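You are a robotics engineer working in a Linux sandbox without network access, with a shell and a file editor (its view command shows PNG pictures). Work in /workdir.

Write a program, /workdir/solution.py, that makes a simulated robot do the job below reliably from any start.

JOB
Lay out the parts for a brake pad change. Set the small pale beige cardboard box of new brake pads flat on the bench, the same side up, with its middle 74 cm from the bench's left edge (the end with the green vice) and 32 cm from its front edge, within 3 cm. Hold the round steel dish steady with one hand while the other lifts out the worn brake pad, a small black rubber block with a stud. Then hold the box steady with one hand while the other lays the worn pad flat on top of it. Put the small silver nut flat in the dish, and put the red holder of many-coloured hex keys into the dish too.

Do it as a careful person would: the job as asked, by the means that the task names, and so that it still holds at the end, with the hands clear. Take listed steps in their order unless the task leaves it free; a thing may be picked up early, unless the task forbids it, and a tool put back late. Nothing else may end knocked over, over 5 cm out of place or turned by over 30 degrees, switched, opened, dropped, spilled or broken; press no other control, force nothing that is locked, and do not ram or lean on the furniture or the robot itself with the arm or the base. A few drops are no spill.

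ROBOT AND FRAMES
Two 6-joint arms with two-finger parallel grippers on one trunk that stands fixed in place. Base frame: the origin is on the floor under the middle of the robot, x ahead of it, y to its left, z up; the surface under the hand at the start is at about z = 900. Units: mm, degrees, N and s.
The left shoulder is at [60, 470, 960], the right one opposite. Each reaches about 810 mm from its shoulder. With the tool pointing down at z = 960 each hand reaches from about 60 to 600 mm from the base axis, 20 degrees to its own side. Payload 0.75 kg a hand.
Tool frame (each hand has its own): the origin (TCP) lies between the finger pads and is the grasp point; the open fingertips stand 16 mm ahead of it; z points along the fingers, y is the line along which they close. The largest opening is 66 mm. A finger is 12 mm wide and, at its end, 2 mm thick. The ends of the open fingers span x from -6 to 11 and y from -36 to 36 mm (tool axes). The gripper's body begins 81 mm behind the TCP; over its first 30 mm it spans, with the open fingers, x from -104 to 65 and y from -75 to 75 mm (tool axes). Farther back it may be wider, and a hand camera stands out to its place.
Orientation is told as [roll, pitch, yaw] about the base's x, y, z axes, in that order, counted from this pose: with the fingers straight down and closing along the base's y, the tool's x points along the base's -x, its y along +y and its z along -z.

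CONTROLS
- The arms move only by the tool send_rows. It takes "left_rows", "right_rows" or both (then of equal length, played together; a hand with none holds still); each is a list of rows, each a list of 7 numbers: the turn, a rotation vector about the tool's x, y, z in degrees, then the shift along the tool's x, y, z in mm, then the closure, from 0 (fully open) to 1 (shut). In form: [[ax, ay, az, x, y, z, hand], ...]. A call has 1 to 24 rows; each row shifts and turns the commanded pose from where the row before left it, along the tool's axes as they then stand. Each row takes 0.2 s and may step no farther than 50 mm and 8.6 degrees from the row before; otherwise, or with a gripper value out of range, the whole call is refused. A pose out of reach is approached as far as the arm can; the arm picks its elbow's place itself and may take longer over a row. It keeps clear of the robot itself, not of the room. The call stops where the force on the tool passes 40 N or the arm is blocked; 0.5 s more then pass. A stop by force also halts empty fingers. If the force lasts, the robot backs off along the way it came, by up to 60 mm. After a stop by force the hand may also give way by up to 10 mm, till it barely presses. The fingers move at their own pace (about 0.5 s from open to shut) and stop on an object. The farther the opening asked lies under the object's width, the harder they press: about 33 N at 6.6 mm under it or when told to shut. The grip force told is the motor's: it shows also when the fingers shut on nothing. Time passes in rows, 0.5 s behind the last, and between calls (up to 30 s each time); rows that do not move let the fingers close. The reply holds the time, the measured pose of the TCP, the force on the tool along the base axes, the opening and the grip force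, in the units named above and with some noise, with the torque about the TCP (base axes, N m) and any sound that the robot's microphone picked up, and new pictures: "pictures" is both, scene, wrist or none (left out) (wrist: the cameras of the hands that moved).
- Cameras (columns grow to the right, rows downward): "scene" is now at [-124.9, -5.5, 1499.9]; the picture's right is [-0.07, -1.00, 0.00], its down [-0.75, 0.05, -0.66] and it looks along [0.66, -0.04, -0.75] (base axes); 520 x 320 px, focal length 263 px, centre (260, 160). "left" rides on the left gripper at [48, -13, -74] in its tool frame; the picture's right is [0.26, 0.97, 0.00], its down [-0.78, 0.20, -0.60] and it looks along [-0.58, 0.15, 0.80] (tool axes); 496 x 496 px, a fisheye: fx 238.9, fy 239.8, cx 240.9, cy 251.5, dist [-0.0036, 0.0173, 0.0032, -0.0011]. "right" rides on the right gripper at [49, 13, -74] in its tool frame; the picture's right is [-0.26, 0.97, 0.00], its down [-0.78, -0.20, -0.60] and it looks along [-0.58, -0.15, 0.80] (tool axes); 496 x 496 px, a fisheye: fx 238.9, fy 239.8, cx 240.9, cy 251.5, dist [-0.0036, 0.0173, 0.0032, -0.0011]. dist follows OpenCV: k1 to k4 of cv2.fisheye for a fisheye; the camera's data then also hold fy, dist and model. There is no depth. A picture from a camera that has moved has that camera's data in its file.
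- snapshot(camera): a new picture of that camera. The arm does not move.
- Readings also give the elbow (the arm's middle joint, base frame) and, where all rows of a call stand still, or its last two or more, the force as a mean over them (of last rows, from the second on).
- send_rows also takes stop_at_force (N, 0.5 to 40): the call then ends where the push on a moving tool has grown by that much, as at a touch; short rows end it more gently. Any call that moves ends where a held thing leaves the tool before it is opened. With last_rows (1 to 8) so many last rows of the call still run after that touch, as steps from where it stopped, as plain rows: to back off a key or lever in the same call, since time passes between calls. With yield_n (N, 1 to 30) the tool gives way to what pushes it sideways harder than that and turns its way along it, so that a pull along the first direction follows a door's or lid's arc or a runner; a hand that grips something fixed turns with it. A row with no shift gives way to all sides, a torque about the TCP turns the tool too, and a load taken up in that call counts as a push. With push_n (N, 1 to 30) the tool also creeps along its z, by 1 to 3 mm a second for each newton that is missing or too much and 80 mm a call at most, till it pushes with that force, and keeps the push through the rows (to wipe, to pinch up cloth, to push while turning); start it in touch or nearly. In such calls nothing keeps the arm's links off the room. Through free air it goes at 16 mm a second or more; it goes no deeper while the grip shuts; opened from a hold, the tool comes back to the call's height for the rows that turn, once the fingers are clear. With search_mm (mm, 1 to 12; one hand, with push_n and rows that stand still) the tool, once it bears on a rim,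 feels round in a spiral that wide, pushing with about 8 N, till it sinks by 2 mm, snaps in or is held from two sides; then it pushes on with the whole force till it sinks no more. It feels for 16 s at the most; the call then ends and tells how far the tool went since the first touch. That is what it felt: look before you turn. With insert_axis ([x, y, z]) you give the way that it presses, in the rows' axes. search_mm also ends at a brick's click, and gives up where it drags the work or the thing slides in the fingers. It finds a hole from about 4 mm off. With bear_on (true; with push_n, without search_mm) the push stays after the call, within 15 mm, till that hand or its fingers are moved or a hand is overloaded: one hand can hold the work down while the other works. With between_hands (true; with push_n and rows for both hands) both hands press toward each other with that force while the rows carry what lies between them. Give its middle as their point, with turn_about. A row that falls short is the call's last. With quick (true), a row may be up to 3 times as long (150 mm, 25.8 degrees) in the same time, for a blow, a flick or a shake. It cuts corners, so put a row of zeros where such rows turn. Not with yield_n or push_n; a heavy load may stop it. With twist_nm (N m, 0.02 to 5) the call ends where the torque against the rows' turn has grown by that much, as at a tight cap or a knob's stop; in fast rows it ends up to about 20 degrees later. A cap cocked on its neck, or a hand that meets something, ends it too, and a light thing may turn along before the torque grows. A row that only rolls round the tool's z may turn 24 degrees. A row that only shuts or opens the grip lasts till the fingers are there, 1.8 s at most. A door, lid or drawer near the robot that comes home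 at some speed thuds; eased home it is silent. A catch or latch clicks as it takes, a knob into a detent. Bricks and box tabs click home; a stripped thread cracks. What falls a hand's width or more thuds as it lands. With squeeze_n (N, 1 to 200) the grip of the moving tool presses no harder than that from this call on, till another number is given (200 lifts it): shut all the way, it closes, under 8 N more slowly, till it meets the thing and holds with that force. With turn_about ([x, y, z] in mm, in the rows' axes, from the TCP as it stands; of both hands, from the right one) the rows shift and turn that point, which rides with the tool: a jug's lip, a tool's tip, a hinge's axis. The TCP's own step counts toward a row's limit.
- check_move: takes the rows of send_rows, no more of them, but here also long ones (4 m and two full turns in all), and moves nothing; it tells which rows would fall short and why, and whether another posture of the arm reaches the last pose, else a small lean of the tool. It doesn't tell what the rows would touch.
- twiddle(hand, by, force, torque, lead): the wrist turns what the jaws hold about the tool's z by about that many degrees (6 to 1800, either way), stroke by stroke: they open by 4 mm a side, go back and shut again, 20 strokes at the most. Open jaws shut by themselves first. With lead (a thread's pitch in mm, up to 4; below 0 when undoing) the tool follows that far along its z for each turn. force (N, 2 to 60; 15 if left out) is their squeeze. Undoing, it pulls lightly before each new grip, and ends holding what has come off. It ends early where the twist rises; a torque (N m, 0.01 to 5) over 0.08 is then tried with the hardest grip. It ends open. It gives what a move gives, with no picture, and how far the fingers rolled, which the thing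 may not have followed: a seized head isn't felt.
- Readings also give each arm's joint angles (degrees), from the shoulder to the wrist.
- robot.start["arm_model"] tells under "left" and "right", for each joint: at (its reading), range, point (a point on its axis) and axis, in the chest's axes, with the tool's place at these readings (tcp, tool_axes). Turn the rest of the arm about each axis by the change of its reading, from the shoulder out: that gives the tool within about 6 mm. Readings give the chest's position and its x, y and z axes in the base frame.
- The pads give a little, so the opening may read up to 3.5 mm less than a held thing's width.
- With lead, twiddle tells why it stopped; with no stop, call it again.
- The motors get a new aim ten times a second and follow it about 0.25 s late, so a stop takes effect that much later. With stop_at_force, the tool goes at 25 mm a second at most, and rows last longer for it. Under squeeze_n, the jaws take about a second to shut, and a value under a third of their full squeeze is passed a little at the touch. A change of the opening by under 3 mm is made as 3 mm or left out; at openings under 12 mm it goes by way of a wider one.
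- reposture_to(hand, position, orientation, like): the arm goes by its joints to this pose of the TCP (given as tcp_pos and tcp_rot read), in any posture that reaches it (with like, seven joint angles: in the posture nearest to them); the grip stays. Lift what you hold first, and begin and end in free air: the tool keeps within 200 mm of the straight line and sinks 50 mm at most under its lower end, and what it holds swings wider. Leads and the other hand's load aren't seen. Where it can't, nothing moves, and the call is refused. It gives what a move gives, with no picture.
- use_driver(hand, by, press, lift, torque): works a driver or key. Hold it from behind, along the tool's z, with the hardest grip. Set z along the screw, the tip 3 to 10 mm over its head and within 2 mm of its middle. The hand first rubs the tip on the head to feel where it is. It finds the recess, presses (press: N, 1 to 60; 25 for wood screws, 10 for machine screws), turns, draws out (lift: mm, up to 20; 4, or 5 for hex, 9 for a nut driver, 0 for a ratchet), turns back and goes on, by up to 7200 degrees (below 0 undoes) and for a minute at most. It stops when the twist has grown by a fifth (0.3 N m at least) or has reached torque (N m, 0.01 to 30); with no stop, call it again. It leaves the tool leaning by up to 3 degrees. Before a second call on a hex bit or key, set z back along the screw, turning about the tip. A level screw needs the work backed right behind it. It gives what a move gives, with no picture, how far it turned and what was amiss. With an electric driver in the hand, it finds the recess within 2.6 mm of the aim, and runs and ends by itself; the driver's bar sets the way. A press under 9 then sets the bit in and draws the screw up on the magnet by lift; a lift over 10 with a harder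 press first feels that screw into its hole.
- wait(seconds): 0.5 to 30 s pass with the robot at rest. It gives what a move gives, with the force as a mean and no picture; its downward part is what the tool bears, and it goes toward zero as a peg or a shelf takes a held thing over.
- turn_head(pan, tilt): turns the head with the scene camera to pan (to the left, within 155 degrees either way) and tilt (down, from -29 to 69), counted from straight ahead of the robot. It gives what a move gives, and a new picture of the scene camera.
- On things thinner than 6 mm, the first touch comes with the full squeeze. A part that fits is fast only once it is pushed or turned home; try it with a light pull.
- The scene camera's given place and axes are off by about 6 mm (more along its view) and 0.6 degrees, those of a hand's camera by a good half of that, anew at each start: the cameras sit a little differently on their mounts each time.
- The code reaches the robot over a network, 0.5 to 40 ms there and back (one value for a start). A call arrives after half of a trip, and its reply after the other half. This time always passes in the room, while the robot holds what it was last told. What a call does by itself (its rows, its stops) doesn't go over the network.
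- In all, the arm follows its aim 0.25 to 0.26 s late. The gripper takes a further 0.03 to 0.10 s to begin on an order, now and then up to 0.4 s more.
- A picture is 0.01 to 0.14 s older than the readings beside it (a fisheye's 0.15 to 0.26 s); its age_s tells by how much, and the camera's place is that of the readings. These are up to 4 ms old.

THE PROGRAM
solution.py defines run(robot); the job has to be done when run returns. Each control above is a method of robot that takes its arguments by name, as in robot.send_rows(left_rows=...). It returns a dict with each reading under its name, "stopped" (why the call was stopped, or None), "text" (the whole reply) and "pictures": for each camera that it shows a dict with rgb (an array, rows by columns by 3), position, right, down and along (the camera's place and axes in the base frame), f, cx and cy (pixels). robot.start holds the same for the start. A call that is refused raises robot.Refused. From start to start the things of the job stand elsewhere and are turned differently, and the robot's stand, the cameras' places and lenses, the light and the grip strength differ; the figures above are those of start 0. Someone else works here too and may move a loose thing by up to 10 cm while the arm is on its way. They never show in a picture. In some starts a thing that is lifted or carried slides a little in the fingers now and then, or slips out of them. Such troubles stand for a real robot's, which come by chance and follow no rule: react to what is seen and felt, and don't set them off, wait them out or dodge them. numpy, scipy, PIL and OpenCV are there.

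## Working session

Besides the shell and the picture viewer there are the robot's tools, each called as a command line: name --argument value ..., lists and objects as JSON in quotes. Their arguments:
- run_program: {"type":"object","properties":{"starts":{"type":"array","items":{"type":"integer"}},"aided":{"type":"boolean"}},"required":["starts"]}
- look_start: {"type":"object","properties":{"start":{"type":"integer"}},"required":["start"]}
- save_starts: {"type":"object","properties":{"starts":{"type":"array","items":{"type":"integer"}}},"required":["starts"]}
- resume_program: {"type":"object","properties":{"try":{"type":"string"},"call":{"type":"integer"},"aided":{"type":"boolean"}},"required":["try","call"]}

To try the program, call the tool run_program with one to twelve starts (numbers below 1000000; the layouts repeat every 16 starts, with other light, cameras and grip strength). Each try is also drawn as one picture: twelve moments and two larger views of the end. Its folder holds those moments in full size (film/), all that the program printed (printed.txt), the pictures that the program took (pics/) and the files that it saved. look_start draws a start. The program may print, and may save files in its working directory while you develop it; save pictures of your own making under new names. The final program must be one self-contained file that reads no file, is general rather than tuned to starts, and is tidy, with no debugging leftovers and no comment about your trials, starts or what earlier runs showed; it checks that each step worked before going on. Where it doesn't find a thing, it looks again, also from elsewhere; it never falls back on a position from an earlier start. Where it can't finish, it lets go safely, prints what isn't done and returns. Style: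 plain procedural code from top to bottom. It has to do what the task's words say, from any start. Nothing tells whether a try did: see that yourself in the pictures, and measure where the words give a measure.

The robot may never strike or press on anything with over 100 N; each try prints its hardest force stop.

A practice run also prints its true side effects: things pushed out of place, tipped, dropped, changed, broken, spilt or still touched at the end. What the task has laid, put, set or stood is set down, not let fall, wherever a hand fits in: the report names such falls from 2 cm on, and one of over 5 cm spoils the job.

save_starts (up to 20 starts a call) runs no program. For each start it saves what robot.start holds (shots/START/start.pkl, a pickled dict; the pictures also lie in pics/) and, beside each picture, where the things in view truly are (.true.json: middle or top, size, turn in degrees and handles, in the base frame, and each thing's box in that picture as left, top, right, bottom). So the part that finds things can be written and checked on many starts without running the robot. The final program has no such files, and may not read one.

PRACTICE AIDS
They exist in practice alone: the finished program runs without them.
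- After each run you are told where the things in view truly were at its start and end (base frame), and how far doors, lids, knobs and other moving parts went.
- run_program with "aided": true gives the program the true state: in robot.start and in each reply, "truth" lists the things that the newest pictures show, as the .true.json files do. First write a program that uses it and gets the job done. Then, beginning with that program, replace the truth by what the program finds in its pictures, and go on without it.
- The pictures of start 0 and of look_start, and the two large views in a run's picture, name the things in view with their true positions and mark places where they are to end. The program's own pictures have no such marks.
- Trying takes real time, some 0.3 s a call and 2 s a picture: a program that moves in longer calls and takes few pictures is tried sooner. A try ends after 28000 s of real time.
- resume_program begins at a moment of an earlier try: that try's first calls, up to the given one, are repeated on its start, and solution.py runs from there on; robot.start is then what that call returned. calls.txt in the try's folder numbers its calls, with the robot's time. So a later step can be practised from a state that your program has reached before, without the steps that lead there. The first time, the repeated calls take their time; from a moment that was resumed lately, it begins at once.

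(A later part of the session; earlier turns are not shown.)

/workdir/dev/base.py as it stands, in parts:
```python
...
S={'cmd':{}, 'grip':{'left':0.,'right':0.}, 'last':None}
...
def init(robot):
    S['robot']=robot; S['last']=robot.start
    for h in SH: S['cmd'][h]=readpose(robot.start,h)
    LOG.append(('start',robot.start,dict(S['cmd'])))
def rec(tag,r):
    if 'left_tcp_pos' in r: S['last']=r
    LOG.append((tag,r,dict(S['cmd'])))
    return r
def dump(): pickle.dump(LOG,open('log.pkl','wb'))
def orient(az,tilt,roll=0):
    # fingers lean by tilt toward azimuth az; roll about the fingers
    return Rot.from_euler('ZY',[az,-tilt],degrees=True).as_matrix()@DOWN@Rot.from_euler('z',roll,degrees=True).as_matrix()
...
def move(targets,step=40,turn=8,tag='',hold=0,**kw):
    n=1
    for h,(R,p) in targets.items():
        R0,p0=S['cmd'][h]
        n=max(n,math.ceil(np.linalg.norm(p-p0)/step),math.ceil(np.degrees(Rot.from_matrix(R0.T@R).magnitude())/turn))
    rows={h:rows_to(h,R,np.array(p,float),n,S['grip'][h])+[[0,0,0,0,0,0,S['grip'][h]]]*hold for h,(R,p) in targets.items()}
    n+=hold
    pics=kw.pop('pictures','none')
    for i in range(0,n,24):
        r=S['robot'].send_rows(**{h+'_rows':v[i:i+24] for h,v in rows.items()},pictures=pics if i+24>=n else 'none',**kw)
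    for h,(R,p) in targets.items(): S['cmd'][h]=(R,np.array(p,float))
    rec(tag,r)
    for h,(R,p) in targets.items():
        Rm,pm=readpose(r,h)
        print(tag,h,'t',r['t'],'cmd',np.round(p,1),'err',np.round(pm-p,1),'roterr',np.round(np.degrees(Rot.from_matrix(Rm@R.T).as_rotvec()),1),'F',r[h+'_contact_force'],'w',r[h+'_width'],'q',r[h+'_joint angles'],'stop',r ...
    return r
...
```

View /tmp/a.png

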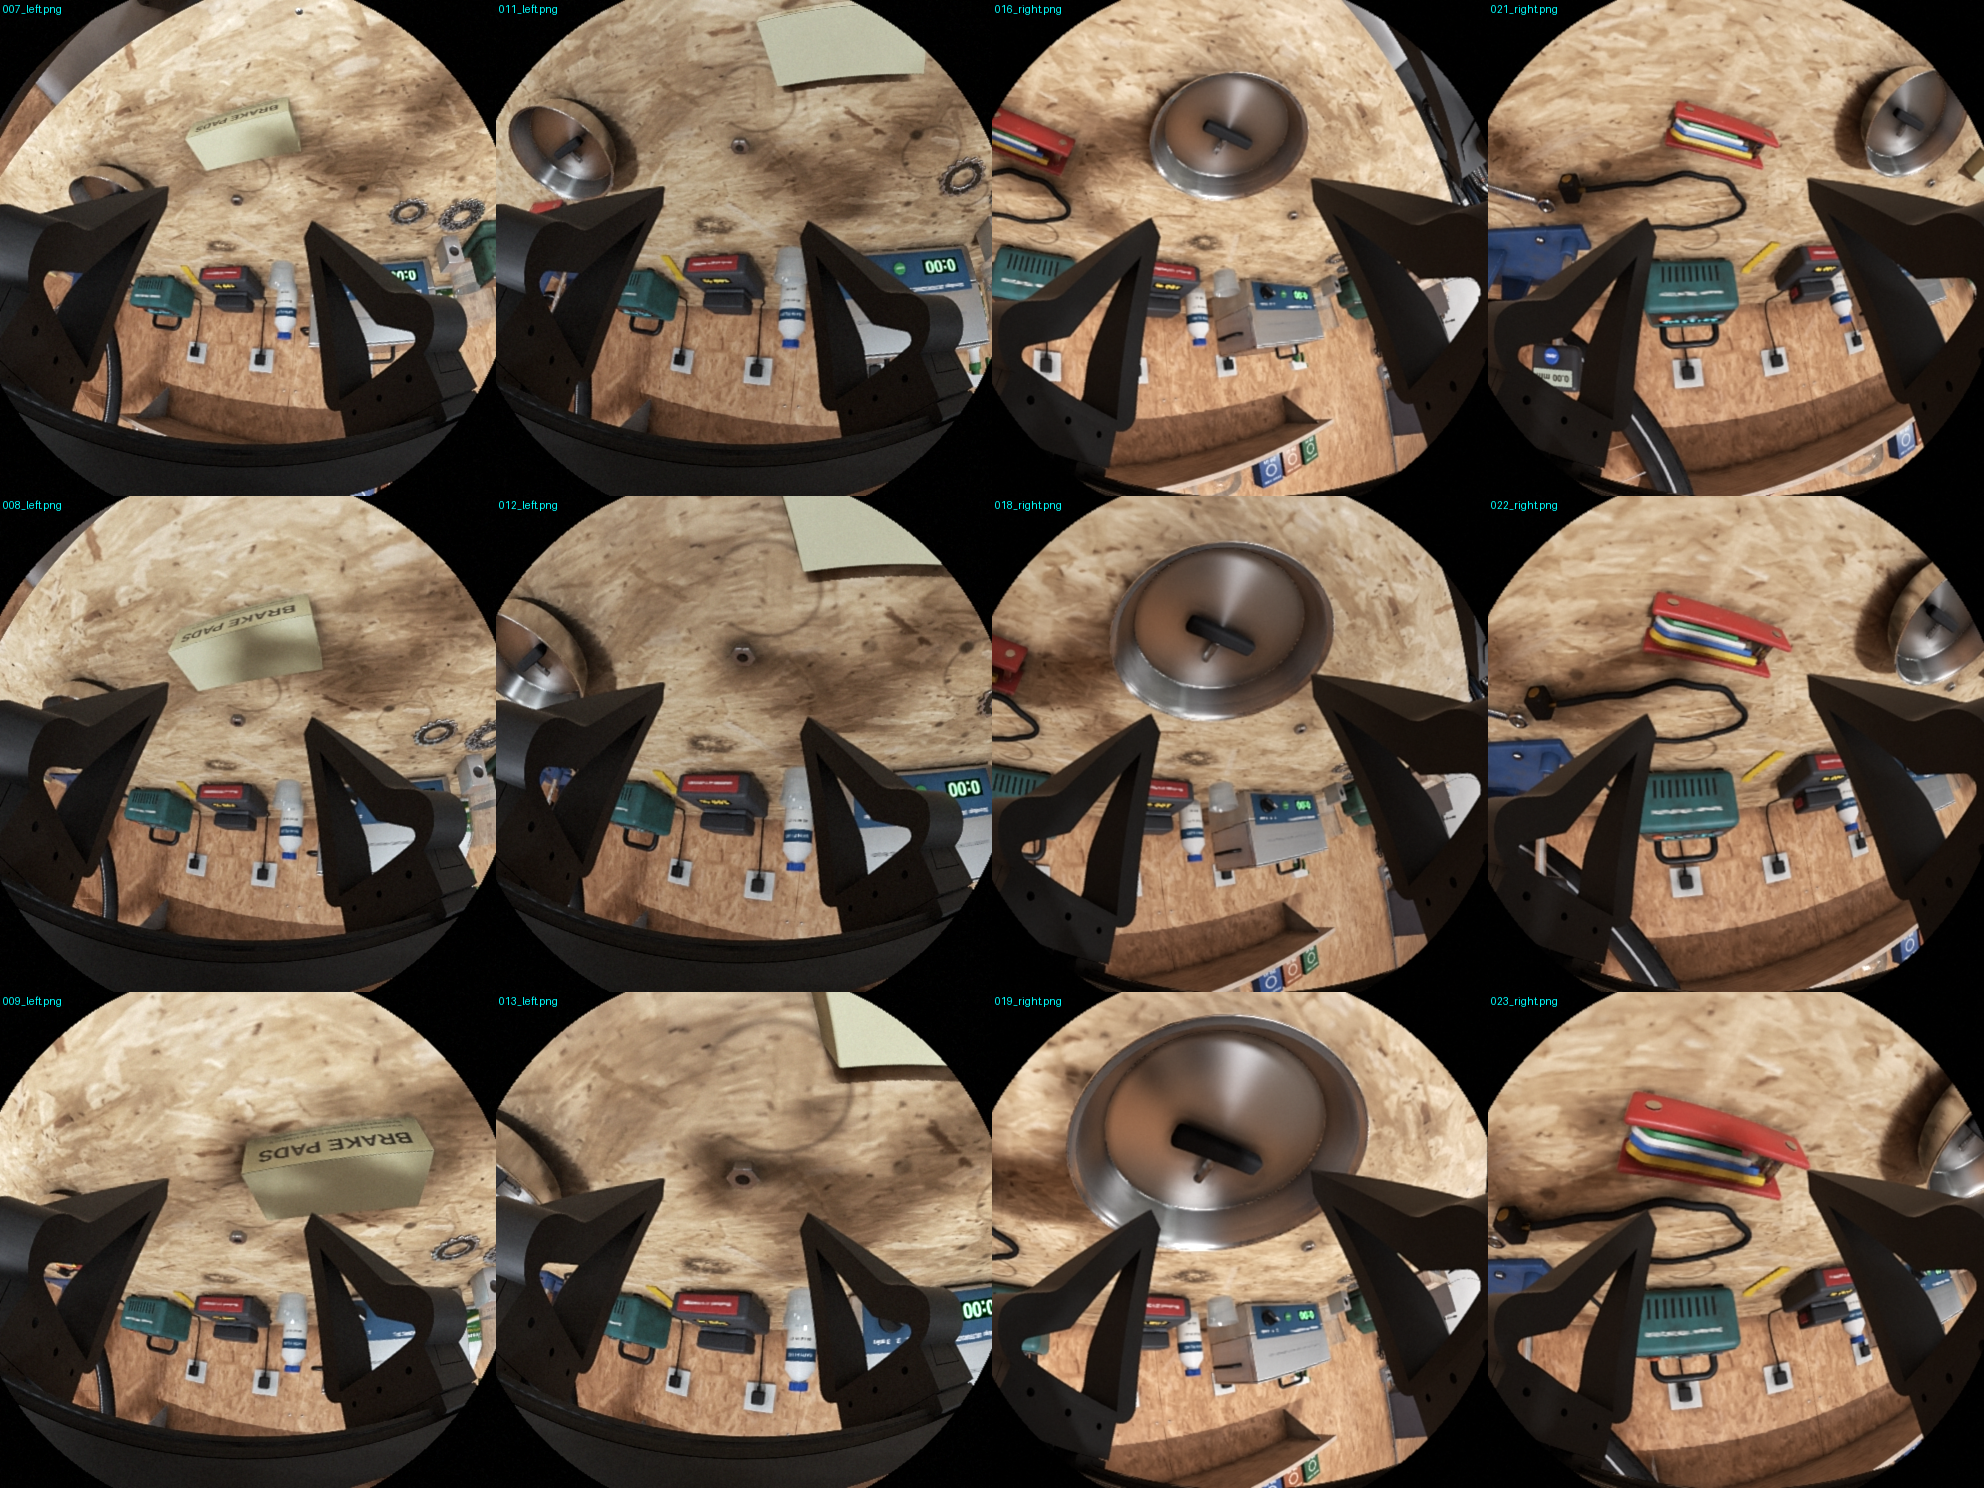

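View /tmp/b.png

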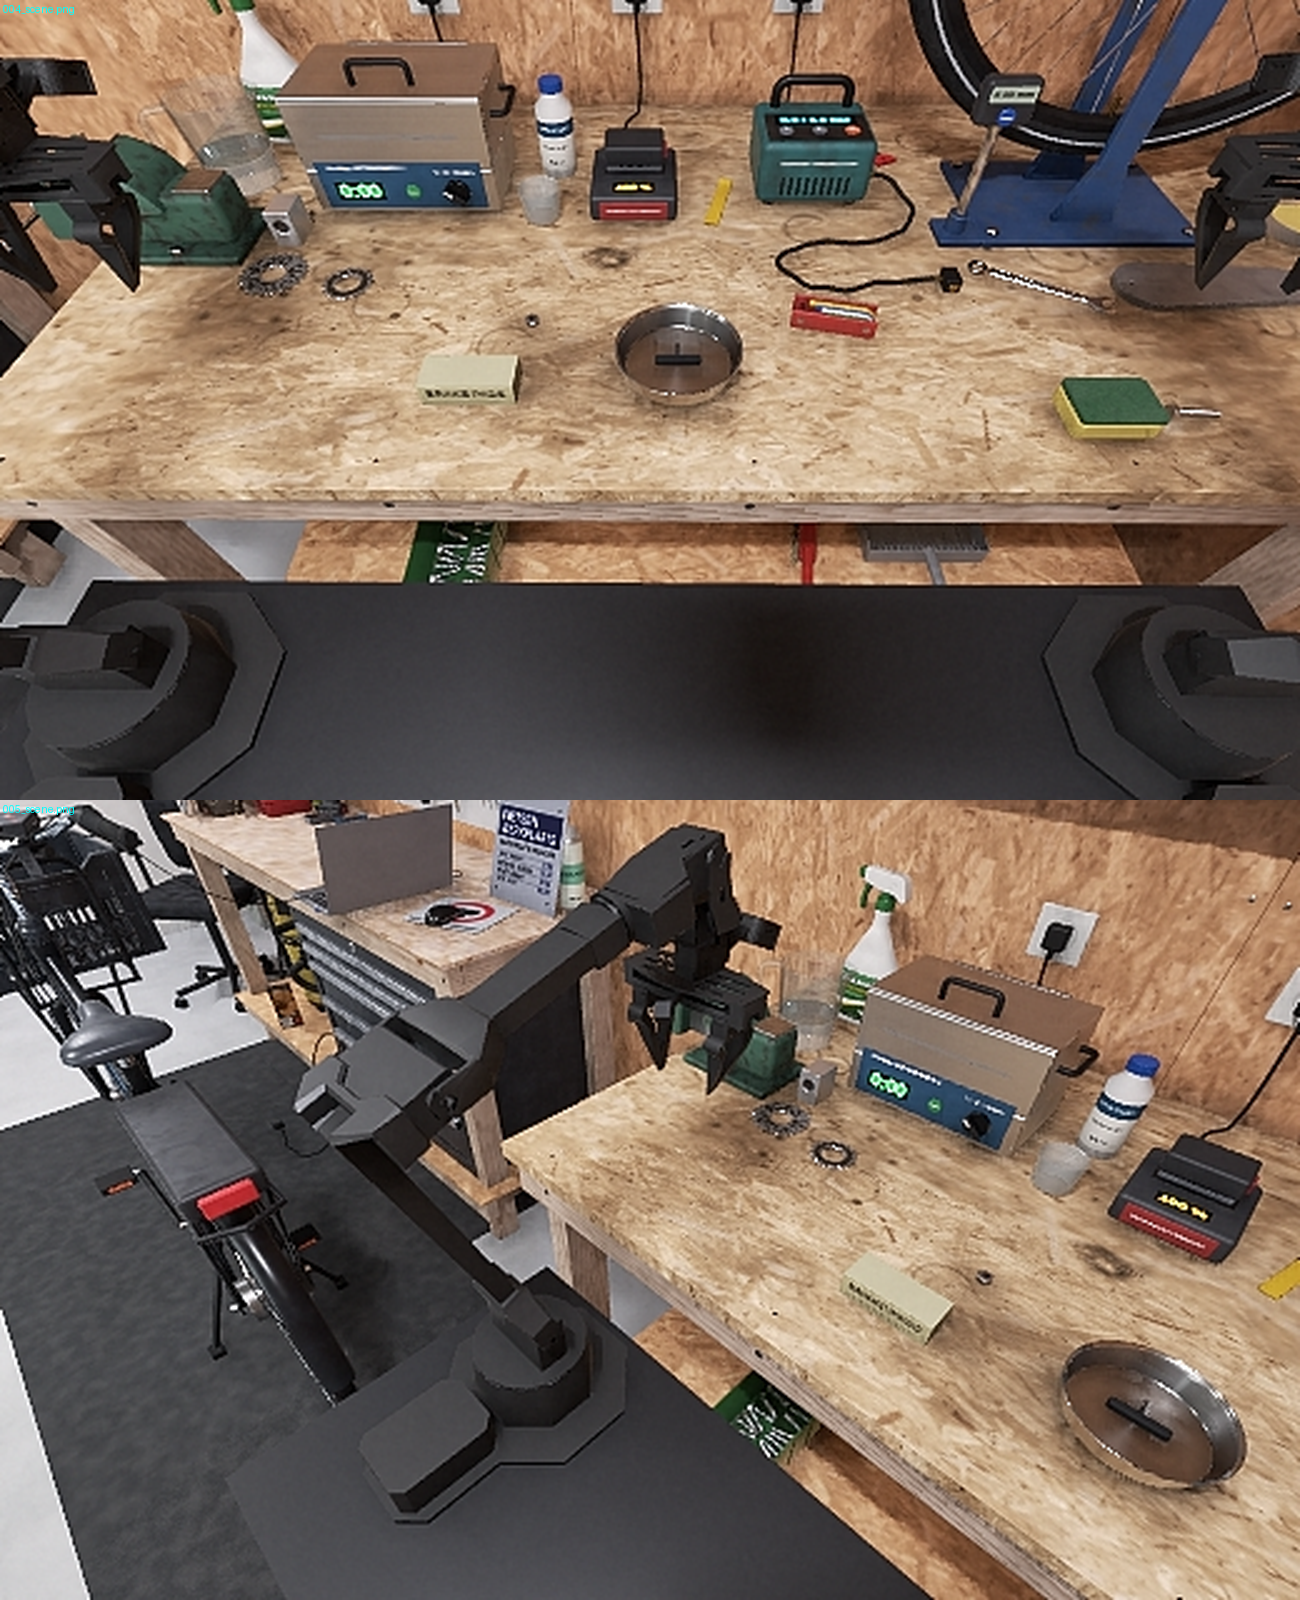

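```bash
cd /workdir/dev; cat > vis0.py <<'EOF'
import numpy as np, cv2, pickle
from scipy.spatial.transform import Rotation as Rot
from scipy.optimize import least_squares
Z0=900.
def view(pic):
    R=np.column_stack([pic['right'],pic['down'],pic['along']])
    u,_,vt=np.linalg.svd(R)
    return dict(rgb=pic['rgb'],R=u@vt,p=np.array(pic['position'],float),fx=pic['f'],fy=pic.get('fy',pic['f']),cx=pic['cx'],cy=pic['cy'],dist=pic.get('dist'))
def project(v,P):
    c=(np.asarray(P,float)-v['p'])@v['R']
    if v['dist'] is None:
        s=1/np.maximum(c[...,2],1e-3)
    else:
        r=np.hypot(c[...,0],c[...,1])+1e-9
        t=np.arctan2(r,c[...,2]); k=v['dist']; t2=t*t
        s=t*(1+t2*(k[0]+t2*(k[1]+t2*(k[2]+t2*k[3]))))/r
    return np.stack([v['cx']+v['fx']*c[...,0]*s,v['cy']+v['fy']*c[...,1]*s],-1)
def rays(v,uv):
    uv=np.asarray(uv,float)
    x=(uv[...,0]-v['cx'])/v['fx']; y=(uv[...,1]-v['cy'])/v['fy']
    if v['dist'] is None: d=np.stack([x,y,np.ones_like(x)],-1)
    else:
        r=np.hypot(x,y)+1e-9; t=r.copy(); k=v['dist']
        for _ in range(8):
            t2=t*t; t=r/(1+t2*(k[0]+t2*(k[1]+t2*(k[2]+t2*k[3]))))
        d=np.stack([x/r*np.sin(t),y/r*np.sin(t),np.cos(t)],-1)
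    d=d@v['R'].T
    return d/np.linalg.norm(d,axis=-1,keepdims=True)
def onplane(v,uv,z=Z0):
    d=rays(v,uv)
    return v['p']+d*((z-v['p'][2])/d[...,2])[...,None]
def ortho(v,box,res,z=Z0,img=None):
    xs=np.arange(box[0],box[1],res); ys=np.arange(box[2],box[3],res)
    P=np.stack([*np.meshgrid(xs,ys,indexing='ij'),np.full((len(xs),len(ys)),z)],-1)
    uv=project(v,P).astype(np.float32)
    im=v['rgb'] if img is None else img
    return cv2.remap(im,uv[...,0],uv[...,1],cv2.INTER_CUBIC)
EOF
cat > a1.py <<'EOF'
from vis0 import *
L=pickle.load(open('../runs/004_start0/log.pkl','rb'))
out=[]
for tag,r,c in L:
    for n,p in r.get('pictures',{}).items():
        if (tag,n) in [('head','scene'),('start','left'),('start','right'),('box160','left'),('nut160','left'),('dish160','right'),('key160','right'),('park','left')]:
            o=ortho(view(p),(150,800,-500,900),1.5)
            o=np.ascontiguousarray(o[::-1,::-1])
            def pt(x,y): return (int((900-y)/1.5-1),int((800-x)/1.5-1))
            cv2.line(o,pt(220,800),pt(220,-500),(0,255,255),1); cv2.line(o,pt(220,800),pt(800,800),(0,255,255),1)
            cv2.circle(o,pt(504,166),10,(0,255,0),1);cv2.circle(o,pt(420,-20),50,(0,255,0),1)
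            cv2.putText(o,tag+n,(5,15),0,0.5,(0,255,255))
            out.append(o)
out=out[:8]
cv2.imwrite('/tmp/a.png',np.vstack([np.hstack(out[i:i+2]) for i in range(0,8,2)])[...,::-1])
EOF
python3 a1.py
```

```text
(no output)
```

View /tmp/a.png

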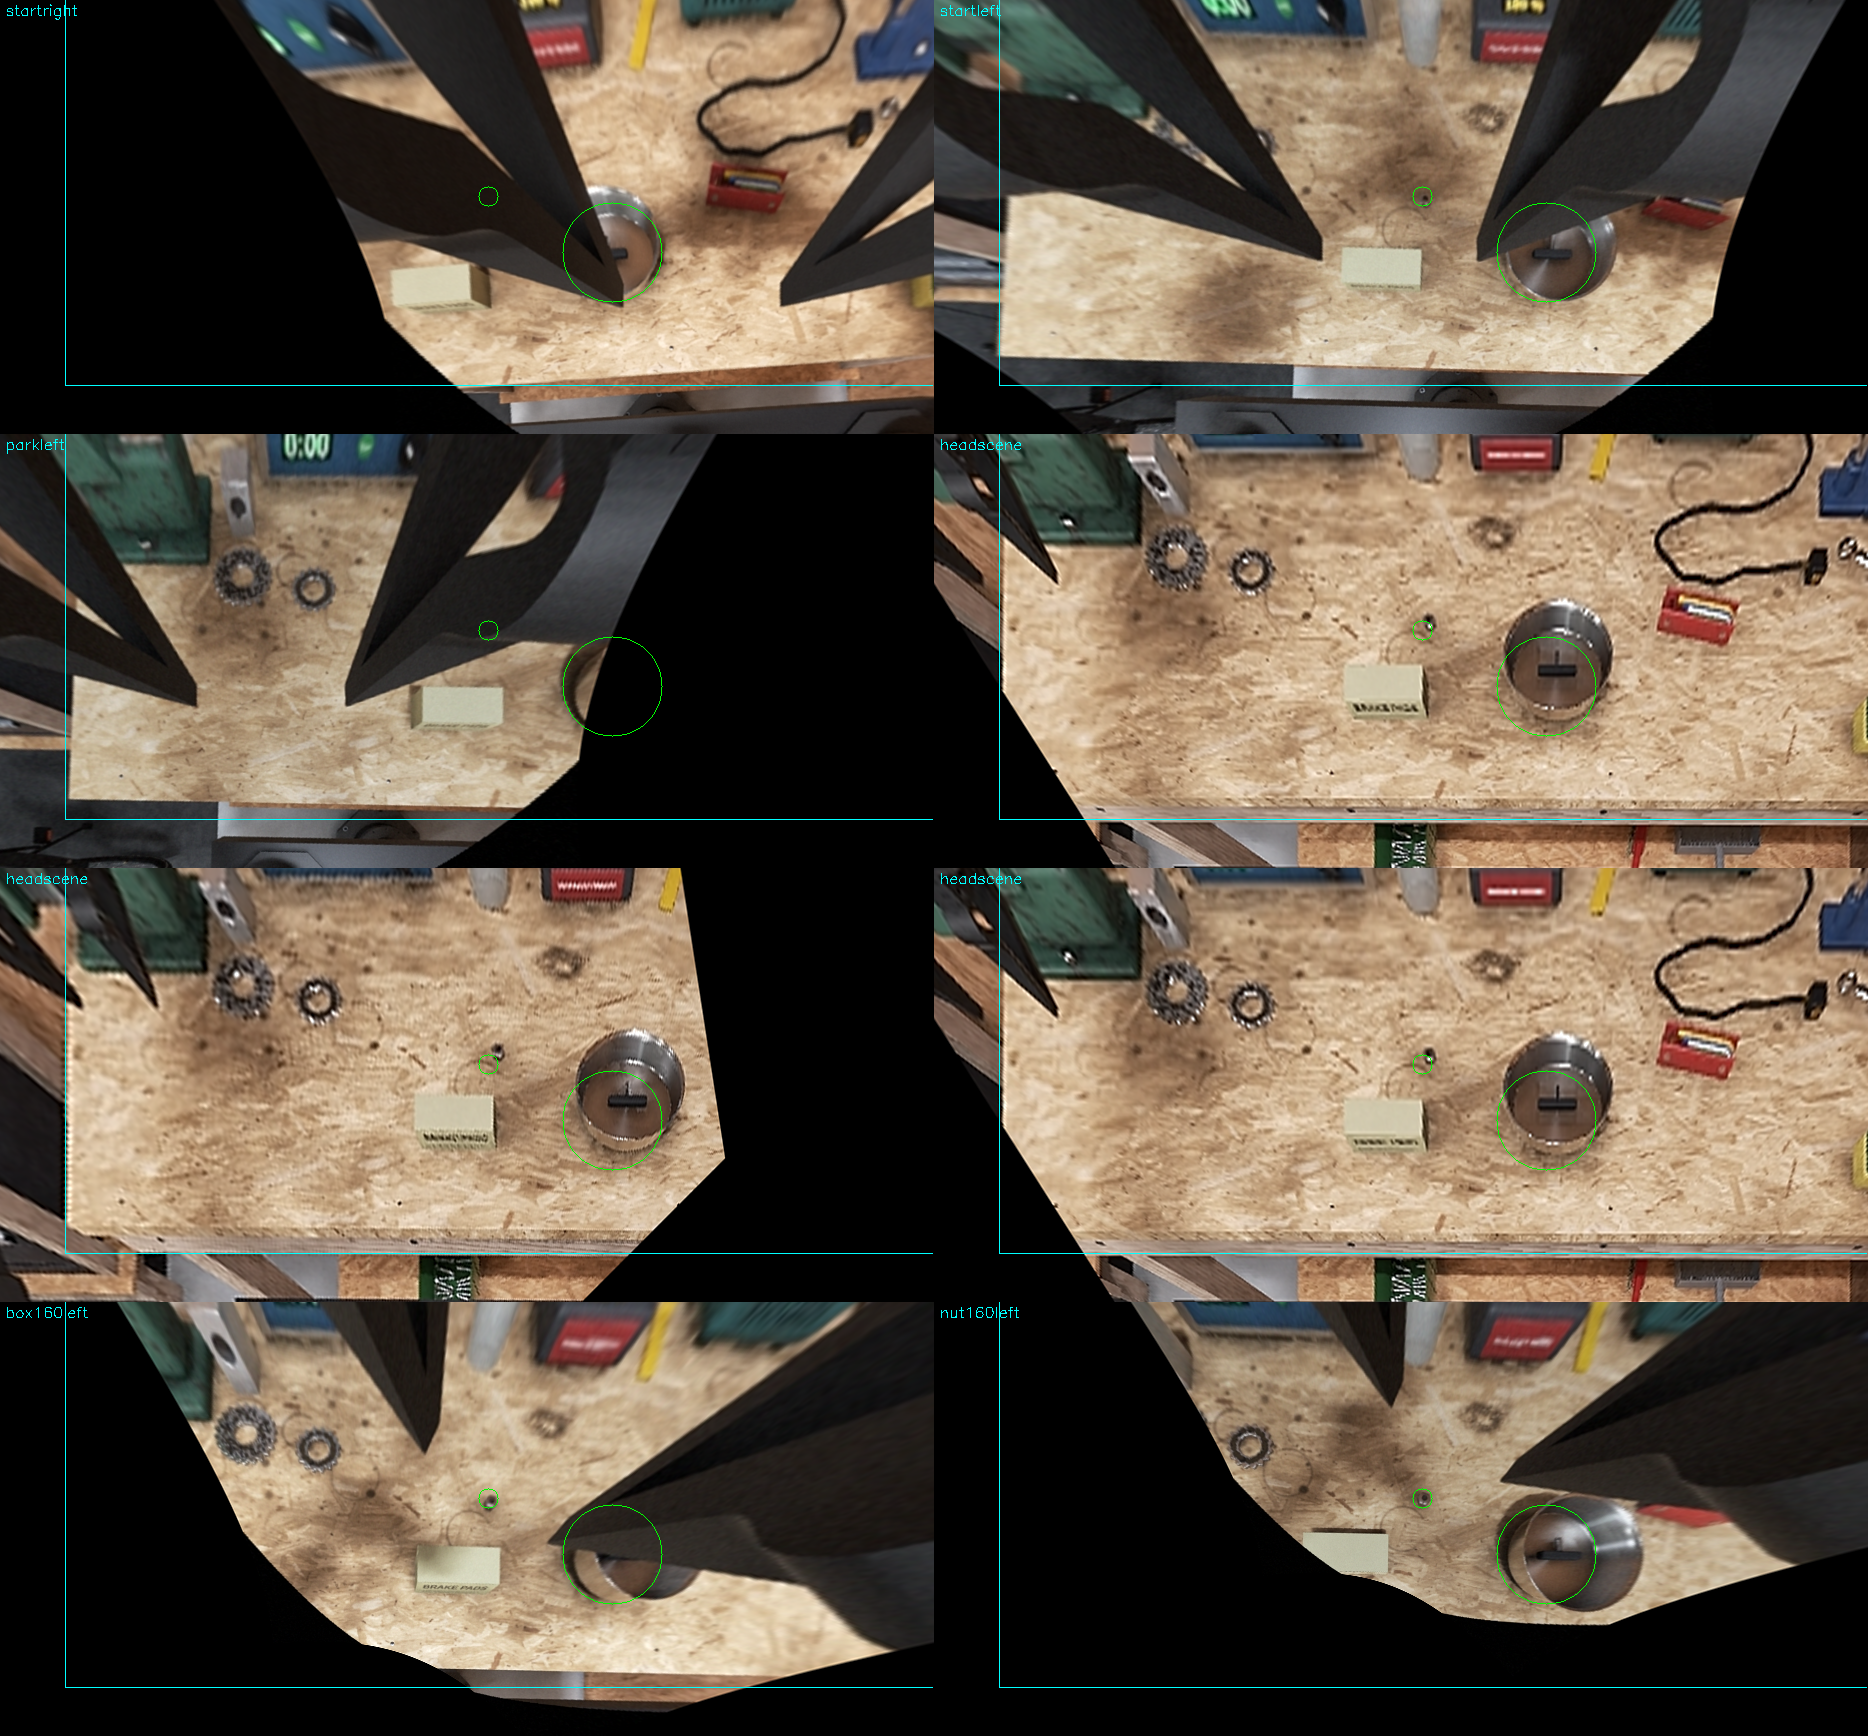

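```bash
cd /workdir/dev; cat > a2.py <<'EOF'
from vis0 import *
import json
out=[];acc=[]
for s in range(16):
    st=pickle.load(open(f'../shots/{s}/start.pkl','rb'))
    dy={8:-100,14:50}.get(s,0)
    o=ortho(view(st['pictures']['scene']),(150,800,-500+dy,900+dy),1.0)
    acc.append(o)
    out.append(o[:200,400:800][::-1,::-1].copy())
    cv2.line(out[-1],(0,199-70),(50,199-70),(0,255,255),1)
m=np.median(np.array(acc),axis=0).astype(np.uint8)[::-1,::-1].copy()
def pt(x,y): return (int((900-y)-1),int((800-x)-1))
for x in range(200,300,20): cv2.line(m,pt(x,300),pt(x,250),(0,255,255),1); cv2.putText(m,str(x),pt(x,250),0,0.4,(0,255,255))
for y in range(760,860,20): cv2.line(m,pt(300,y),pt(330,y),(0,255,255),1)
cv2.circle(m,pt(580,430),34,(0,255,0),1);cv2.circle(m,pt(600,540),46,(0,255,0),1)
cv2.imwrite('/tmp/b.png',m[...,::-1])
cv2.imwrite('/tmp/a.png',np.vstack([np.hstack(out[i:i+4]) for i in range(0,16,4)])[...,::-1])
EOF
python3 a2.py
```

```text
(no output)
```

View /tmp/a.png

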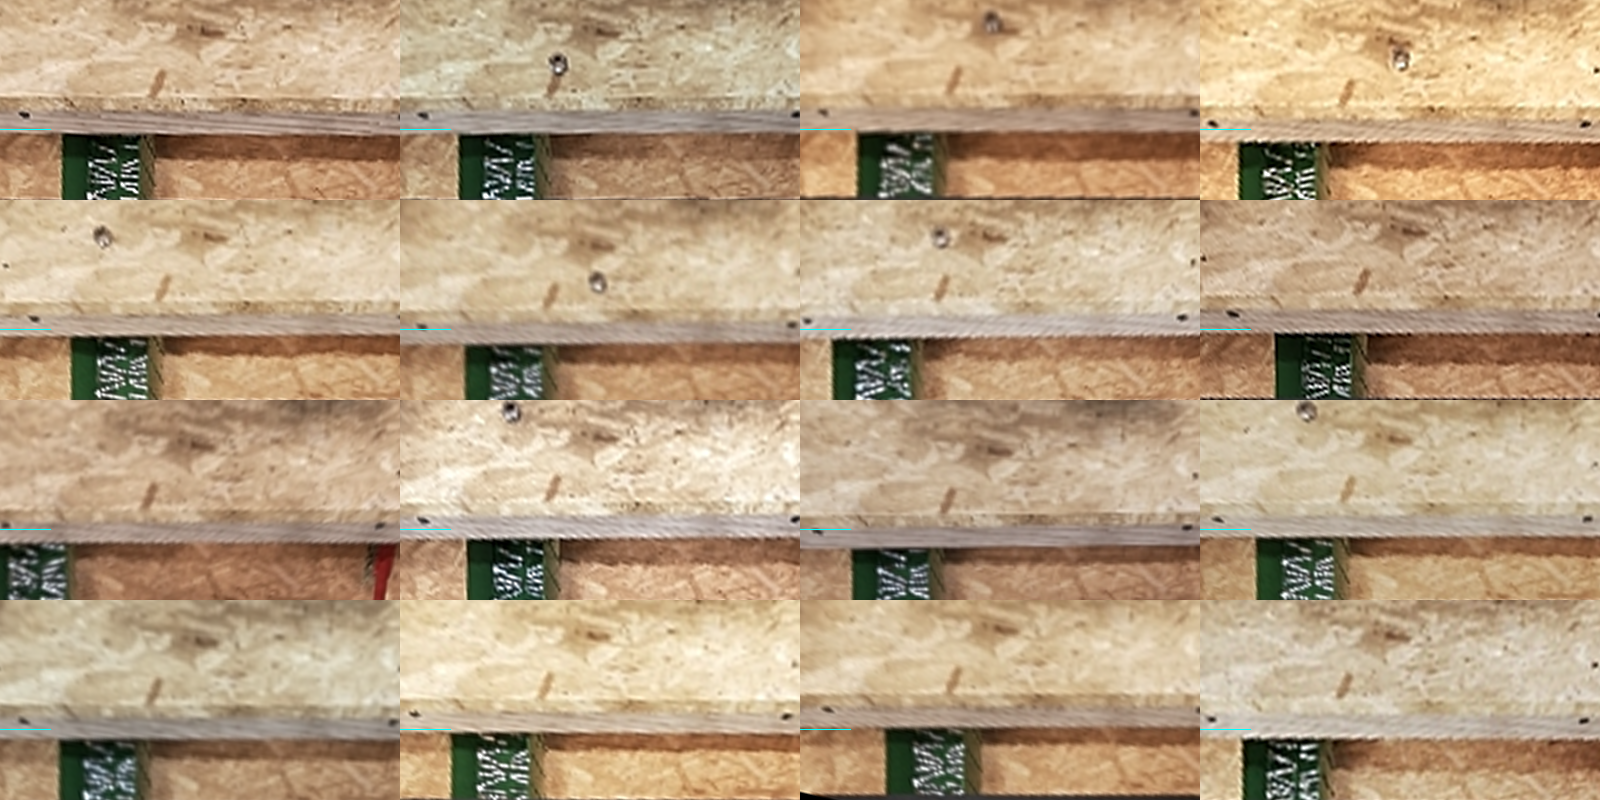

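View /tmp/b.png

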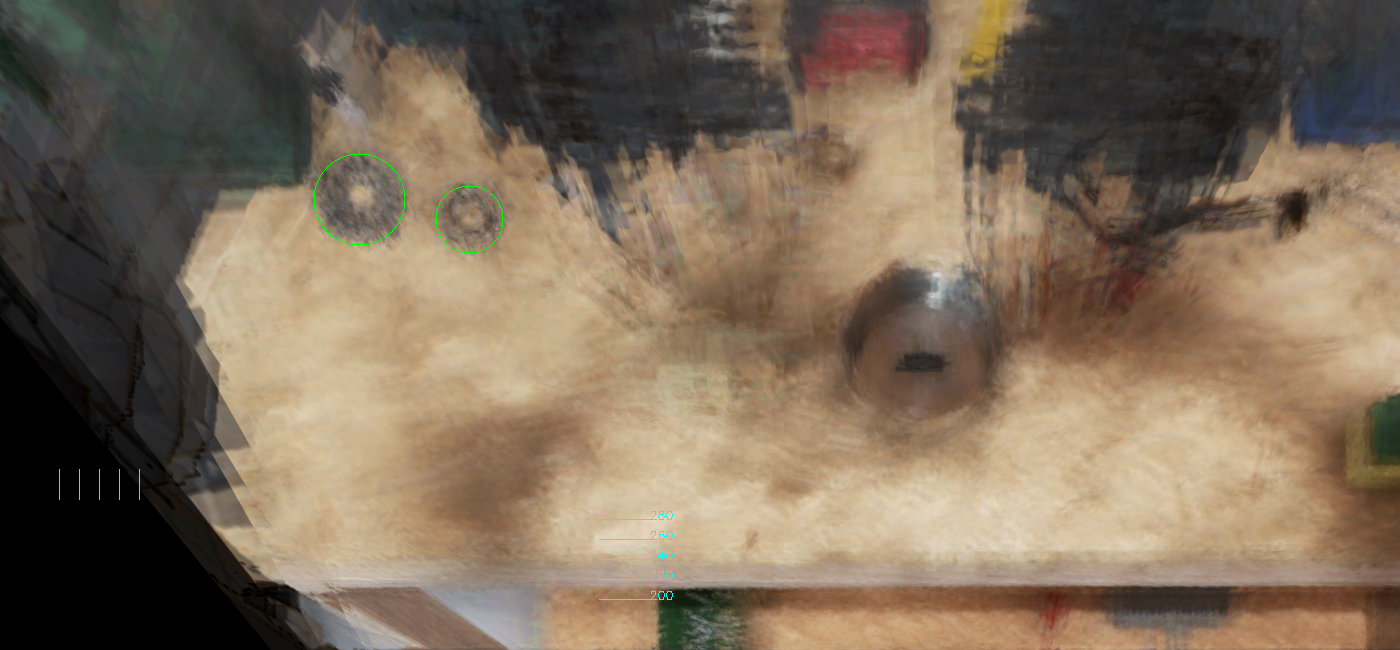

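```bash
cd /workdir/dev; cat > a3.py <<'EOF'
from vis0 import *
import json
out=[]
for s,(nx,ny) in {1:(279,145),5:(274,102),3:(294,96),6:(311,150)}.items():
    st=pickle.load(open(f'../shots/{s}/start.pkl','rb'))
    row=[]
    for c in ['left','scene']:
        o=ortho(view(st['pictures'][c]),(nx-80,nx+40,ny-100,ny+100),0.3)[::-1,::-1].copy()
        for k in range(-80,40,10):
            r=int((40-k)/0.3); cv2.line(o,(0,r),(30,r),(0,255,255),1); cv2.putText(o,str(nx+k),(32,r+4),0,0.4,(0,255,255))
        row.append(o)
    out.append(np.hstack(row))
cv2.imwrite('/tmp/a.png',np.vstack(out)[...,::-1])
EOF
python3 a3.py
```

```text
(no output)
```

View /tmp/a.png

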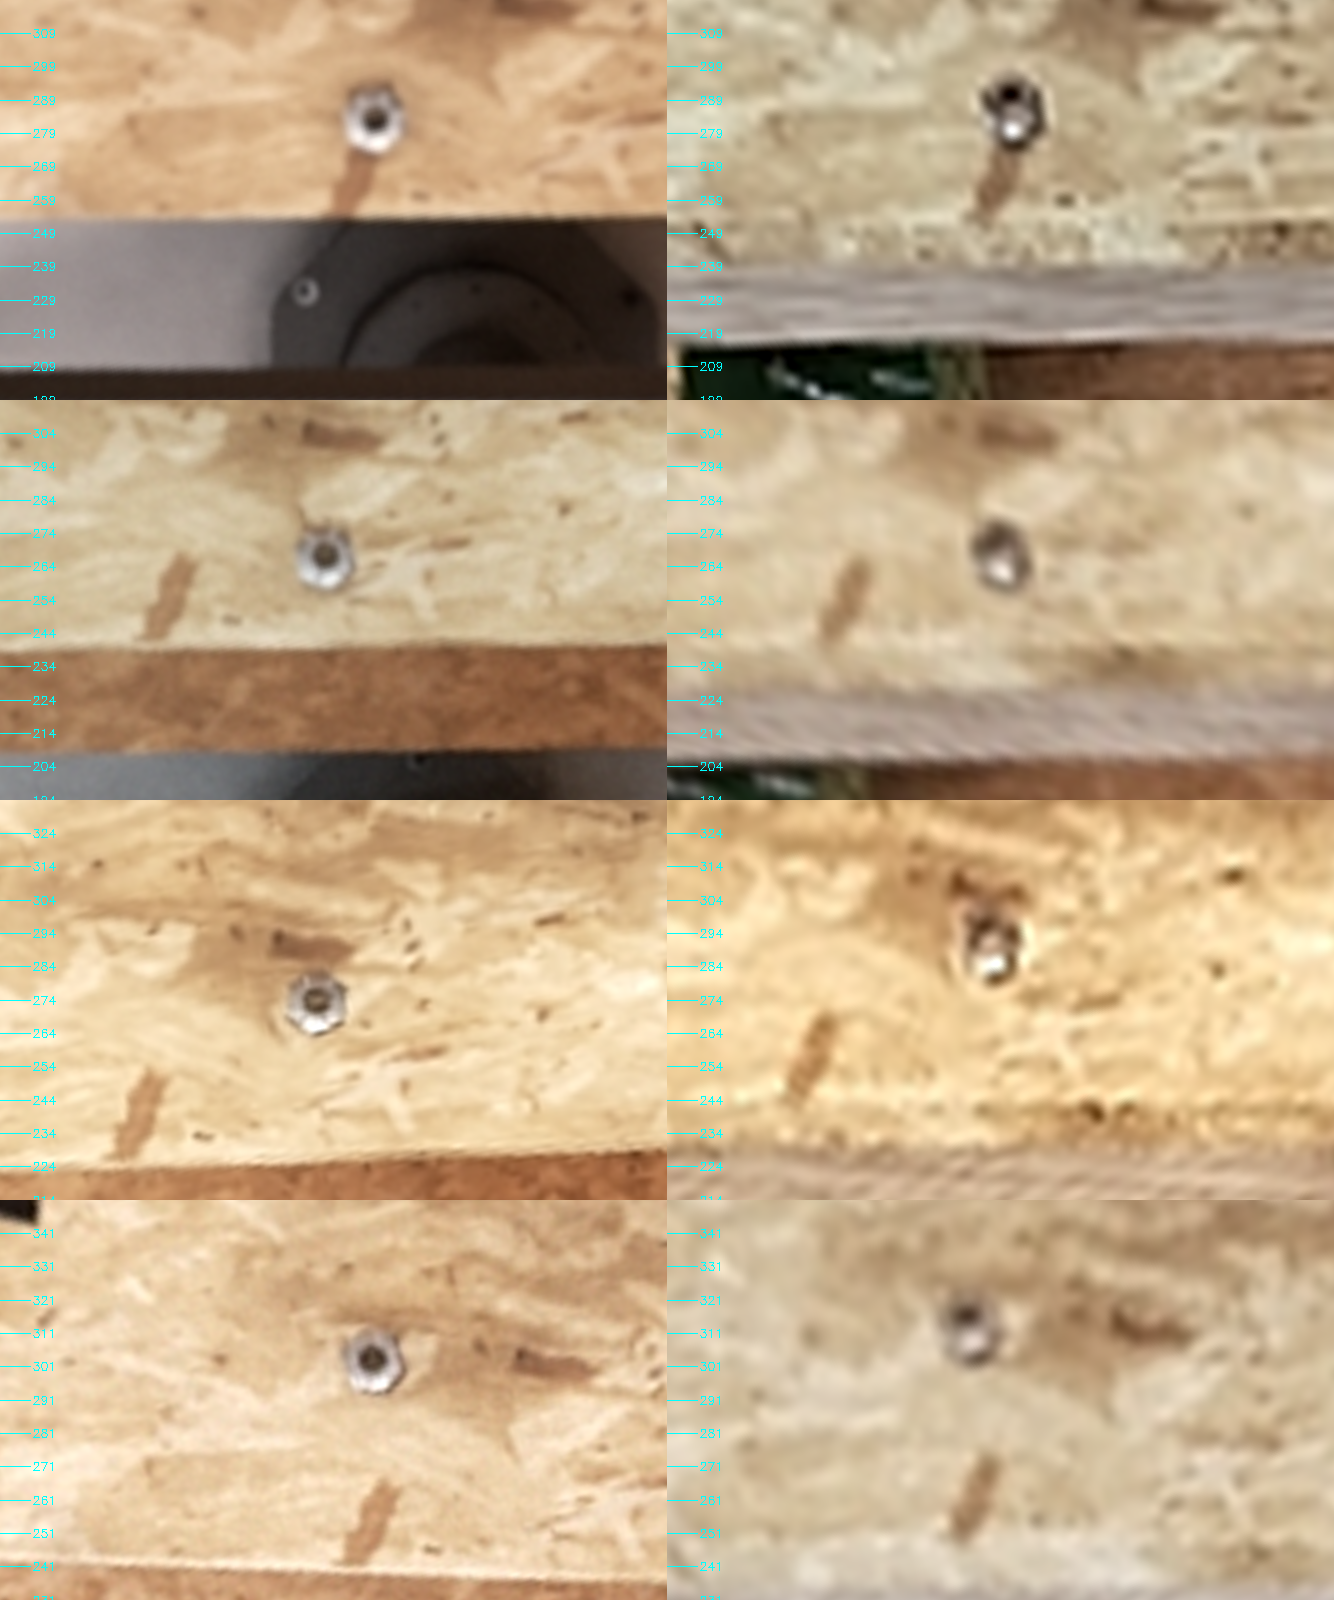

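```bash
cd /workdir/dev; cat > vis1.py <<'EOF'
from vis0 import *
def wood(v):
    f=cv2.GaussianBlur(v['rgb'].astype(np.float32),(0,0),1.0)+4
    r,g,b=f[...,0],f[...,1],f[...,2]
    m=(r>70)&(r>1.12*b)&(g>0.55*r)&(g>1.02*b)
    return m
def texture(v,box,res,lo,hi):
    g=np.log(v['rgb'].astype(np.float32).mean(2)+20)
    m=cv2.erode(wood(v).astype(np.uint8),np.ones((5,5),np.uint8)).astype(np.float32)
    h=v['p'][2]-Z0
    s=0.5*res*v['fx']/h
    if s>0.5: g=cv2.GaussianBlur(g,(0,0),s)
    xs=np.arange(box[0],box[1],res); ys=np.arange(box[2],box[3],res)
    P=np.stack([*np.meshgrid(xs,ys,indexing='ij'),np.full((len(xs),len(ys)),Z0)],-1)
    uv=project(v,P).astype(np.float32)
    o=cv2.remap(g,uv[...,0],uv[...,1],cv2.INTER_CUBIC)
    w=(cv2.remap(m,uv[...,0],uv[...,1],cv2.INTER_LINEAR)>0.99)
    d=np.linalg.norm(P-v['p'],axis=-1)
    coarse=d*d/h/v['fx']
    w&=coarse<(9 if v['dist'] is None else 4)
    w=w.astype(np.float32)
    bl=lambda s:cv2.GaussianBlur(o*w,(0,0),s/res)/(cv2.GaussianBlur(w,(0,0),s/res)+1e-4)
    t=(bl(lo)-bl(hi))*w
    return np.clip(t,-0.08,0.08),w
def matches(A,B,res,half,search,stride,minc=0.45):
    (a,wa),(b,wb)=A,B
    n=int(half/res); s=int(search/res); out=[]
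    ca=cv2.blur(wa,(2*n+1,2*n+1)); cb=cv2.blur(wb,(2*n+1,2*n+1))
    bp=cv2.copyMakeBorder(b,s,s,s,s,cv2.BORDER_CONSTANT,value=0)
    st=int(stride/res)
    for i in range(n,a.shape[0]-n,st):
        for j in range(n,a.shape[1]-n,st):
            if ca[i,j]<0.85 or cb[i,j]<0.7: continue
            c=cv2.matchTemplate(bp[i-n:i+n+1+2*s,j-n:j+n+1+2*s],a[i-n:i+n+1,j-n:j+n+1],cv2.TM_CCOEFF_NORMED)
            _,top,_,(x,y)=cv2.minMaxLoc(c)
            if top<minc or not(0<x<2*s and 0<y<2*s): continue
            dy=0.5*(c[y-1,x]-c[y+1,x])/(c[y-1,x]-2*top+c[y+1,x]-1e-9); dx=0.5*(c[y,x-1]-c[y,x+1])/(c[y,x-1]-2*top+c[y,x+1]-1e-9)
            out.append((i,j,i+y-s+dy,j+x-s+dx,top))
    return np.array(out).reshape(-1,5)
def moved(v,x):
    return dict(v,R=Rot.from_rotvec(np.radians(x[3:6])).as_matrix()@v['R'],p=v['p']+x[:3])
def toxyz(box,res,ij): return np.column_stack([box[0]+ij[:,0]*res,box[2]+ij[:,1]*res,np.full(len(ij),Z0)])
def localise(v0,M,box,res,lo,hi,verbose=False):
    x=np.zeros(6)
    for search,half in ((45,30),(12,24),(6,24)):
        v=moved(v0,x)
        m=matches(texture(v,box,res,lo,hi),M,res,half,search,20)
        uv=project(v,toxyz(box,res,m[:,:2])); P=toxyz(box,res,m[:,2:4])
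        def f(x): return np.concatenate([(onplane(moved(v0,x),uv)-P)[:,:2].ravel(),x/np.array([15,15,15,6,6,6.])])
        for sc in ((10,3,1) if search>20 else (1,)):
            x=least_squares(f,x,loss='cauchy',f_scale=sc).x
        e=np.linalg.norm(f(x)[:-6].reshape(-1,2),axis=1)
        if verbose: print('   ',len(m),(e<2).sum(),np.median(e).round(2),np.median(m[:,4]).round(2),x.round(1))
    return moved(v0,x),x,(e<2).sum()
EOF
cat > a4.py <<'EOF'
from vis1 import *
import time
L=pickle.load(open('../runs/004_start0/log.pkl','rb'))
box=(255,720,-500,790);res=1.5
sv=view([r for t,r,c in L if t=='head'][0]['pictures']['scene'])
M=texture(sv,box,res,2,9)
DOWN=np.diag([-1.,1,-1])
for tag,r,c in L:
    for n,p in r.get('pictures',{}).items():
        if n=='scene' or n+'_tcp_pos' not in r: continue
        t=time.time();v0=view(p)
        v,x,k=localise(v0,M,box,res,2,9,False)
        tcp=np.array(r[n+'_tcp_pos']); dR=v['R']@v0['R'].T
        Rt=Rot.from_euler('xyz',r[n+'_tcp_rot'],degrees=True).as_matrix()@DOWN
        dt=v['p']+dR@(tcp-v0['p'])-tcp
        print(tag,n,k,'cam',x.round(1),'tcp',dt.round(1),'tool rot',(Rt.T@x[3:]).round(1),'tool d',(Rt.T@dt).round(1),round(time.time()-t,1))
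EOF
python3 a4.py
```

```text
start right 277 cam [ 3.8 -7.9  2.7  1.  -1.2 -4.3] tcp [  4.1 -10.1   3.4] tool rot [-1.  -1.1  4.3] tool d [ -4.1 -10.1  -3.3] 1.7
start left 468 cam [ -1.8 -11.1   9.   -0.4  -1.4   1.3] tcp [ -0.3 -10.5  10. ] tool rot [ 0.4 -1.4 -1.3] tool d [  0.4 -10.5 -10.1] 2.1
park right 195 cam [ 4.6 -0.1  5.1 -1.  -1.6 -3.6] tcp [ 5.7 -4.3  6.6] tool rot [ 1.  -1.6  3.6] tool d [-5.7 -4.2 -6.7] 1.0
park left 366 cam [  1.5 -12.6   8.5   0.4  -1.5   0.8] tcp [  3.3 -11.5   9.8] tool rot [-0.4 -1.5 -0.8] tool d [ -3.1 -11.5  -9.8] 1.8
box160 left 344 cam [-0.3 -5.7  6.  -0.8 -1.   1. ] tcp [ 1.1 -5.1  7.8] tool rot [-0.4 -1.3 -0.9] tool d [-6.9 -3.5 -5.2] 1.7
box90 left 253 cam [ 0.6 -6.6  5.3 -0.8 -1.   0.9] tcp [ 1.9 -6.2  6.9] tool rot [-0.3 -1.2 -0.8] tool d [-7.7 -3.8 -4. ] 1.4
box45 left 144 cam [ 1.  -7.1  4.8 -0.8 -0.9  0.8] tcp [ 2.2 -6.7  6.4] tool rot [-0.3 -1.2 -0.7] tool d [-8.  -4.1 -3.2] 1.0
nut160 left 253 cam [ 1.8 -8.   5.6 -0.8 -1.   1. ] tcp [ 3.2 -7.5  7.2] tool rot [-0.4 -1.3 -0.9] tool d [-9.3 -4.4 -3.7] 1.3
nut90 left 174 cam [ 2.5 -8.9  4.3 -0.7 -1.   1. ] tcp [ 3.9 -8.3  6. ] tool rot [-0.4 -1.3 -0.9] tool d [-9.7 -4.7 -2. ] 1.0
nut45 left 112 cam [ 3.  -8.9  3.7 -0.7 -1.   0.8] tcp [ 4.2 -8.5  5.3] tool rot [-0.3 -1.3 -0.8] tool d [-9.8 -4.7 -1.3] 0.7
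dish160 right 240 cam [ 3.  -4.6  5.4  2.  -0.1 -3.9] tcp [ 6.4 -7.   7.2] tool rot [ 0.6 -1.6  4. ] tool d [-1.7 -9.3 -7.2] 1.3
dish90 right 147 cam [ 3.9 -4.1  4.   2.1  0.  -3.7] tcp [ 7.1 -6.2  5.8] tool rot [ 0.4 -1.7  4. ] tool d [-2.2 -9.4 -5.5] 0.8
dish45 right 65 cam [ 4.2 -3.5  3.   2.2 -0.  -3.7] tcp [ 7.4 -5.6  4.9] tool rot [ 0.4 -1.7  3.9] tool d [-2.4 -9.3 -4.4] 0.6
key160 right 155 cam [  7.5 -11.3   4.8   1.7  -0.8  -3.8] tcp [  9.7 -14.6   6.5] tool rot [ 0.6 -1.6  3.9] tool d [ -3.8 -17.5  -5.6] 0.9
key90 right 96 cam [  7.9 -11.5   3.8   1.9  -0.8  -3.7] tcp [ 10.1 -14.8   5.6] tool rot [ 0.5 -1.6  3.9] tool d [ -3.9 -17.7  -4.5] 0.7
key45 right 58 cam [  8.4 -10.8   2.5   1.7  -0.9  -3.7] tcp [ 10.6 -14.1   4.4] tool rot [ 0.6 -1.7  3.8] tool d [ -4.1 -17.4  -3.1] 0.5
```

```bash
cd /workdir/dev && cat > e2.py <<'EOF'
def run(robot):
    init(robot)
    try:
        P={'left':np.array([300,470,1150.]),'right':np.array([300,-470,1150.])}
        r=move({'right':(orient(0,0),P['right'])},tag='park')
        r=rec('head',robot.turn_head(pan=12,tilt=45))
        r=move({'left':(orient(-80,45),np.array([200,40,1200.]))},tag='go')
        p=np.array([170,-20,1240.])
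        for roll in range(0,170,20):
            r=move({'left':(orient(-80,90,roll),p)},tag=f'roll{roll}',pictures='both' if roll%60==0 else 'scene',hold=2)
        r=move({'left':(orient(-80,90,0),p)},tag='back')
        for roll in range(-20,-170,-20):
            r=move({'left':(orient(-80,90,roll),p)},tag=f'roll{roll}',pictures='scene',hold=2)
        S['grip']['left']=1
        for roll in (-90,-45,0,45,90):
            r=move({'left':(orient(-80,90,roll),p)},tag=f'shut{roll}',pictures='both' if roll==0 else 'scene',hold=4)
    finally:
        dump()
EOF
cat base.py e2.py > ../solution.py
```

```text
(no output)
```

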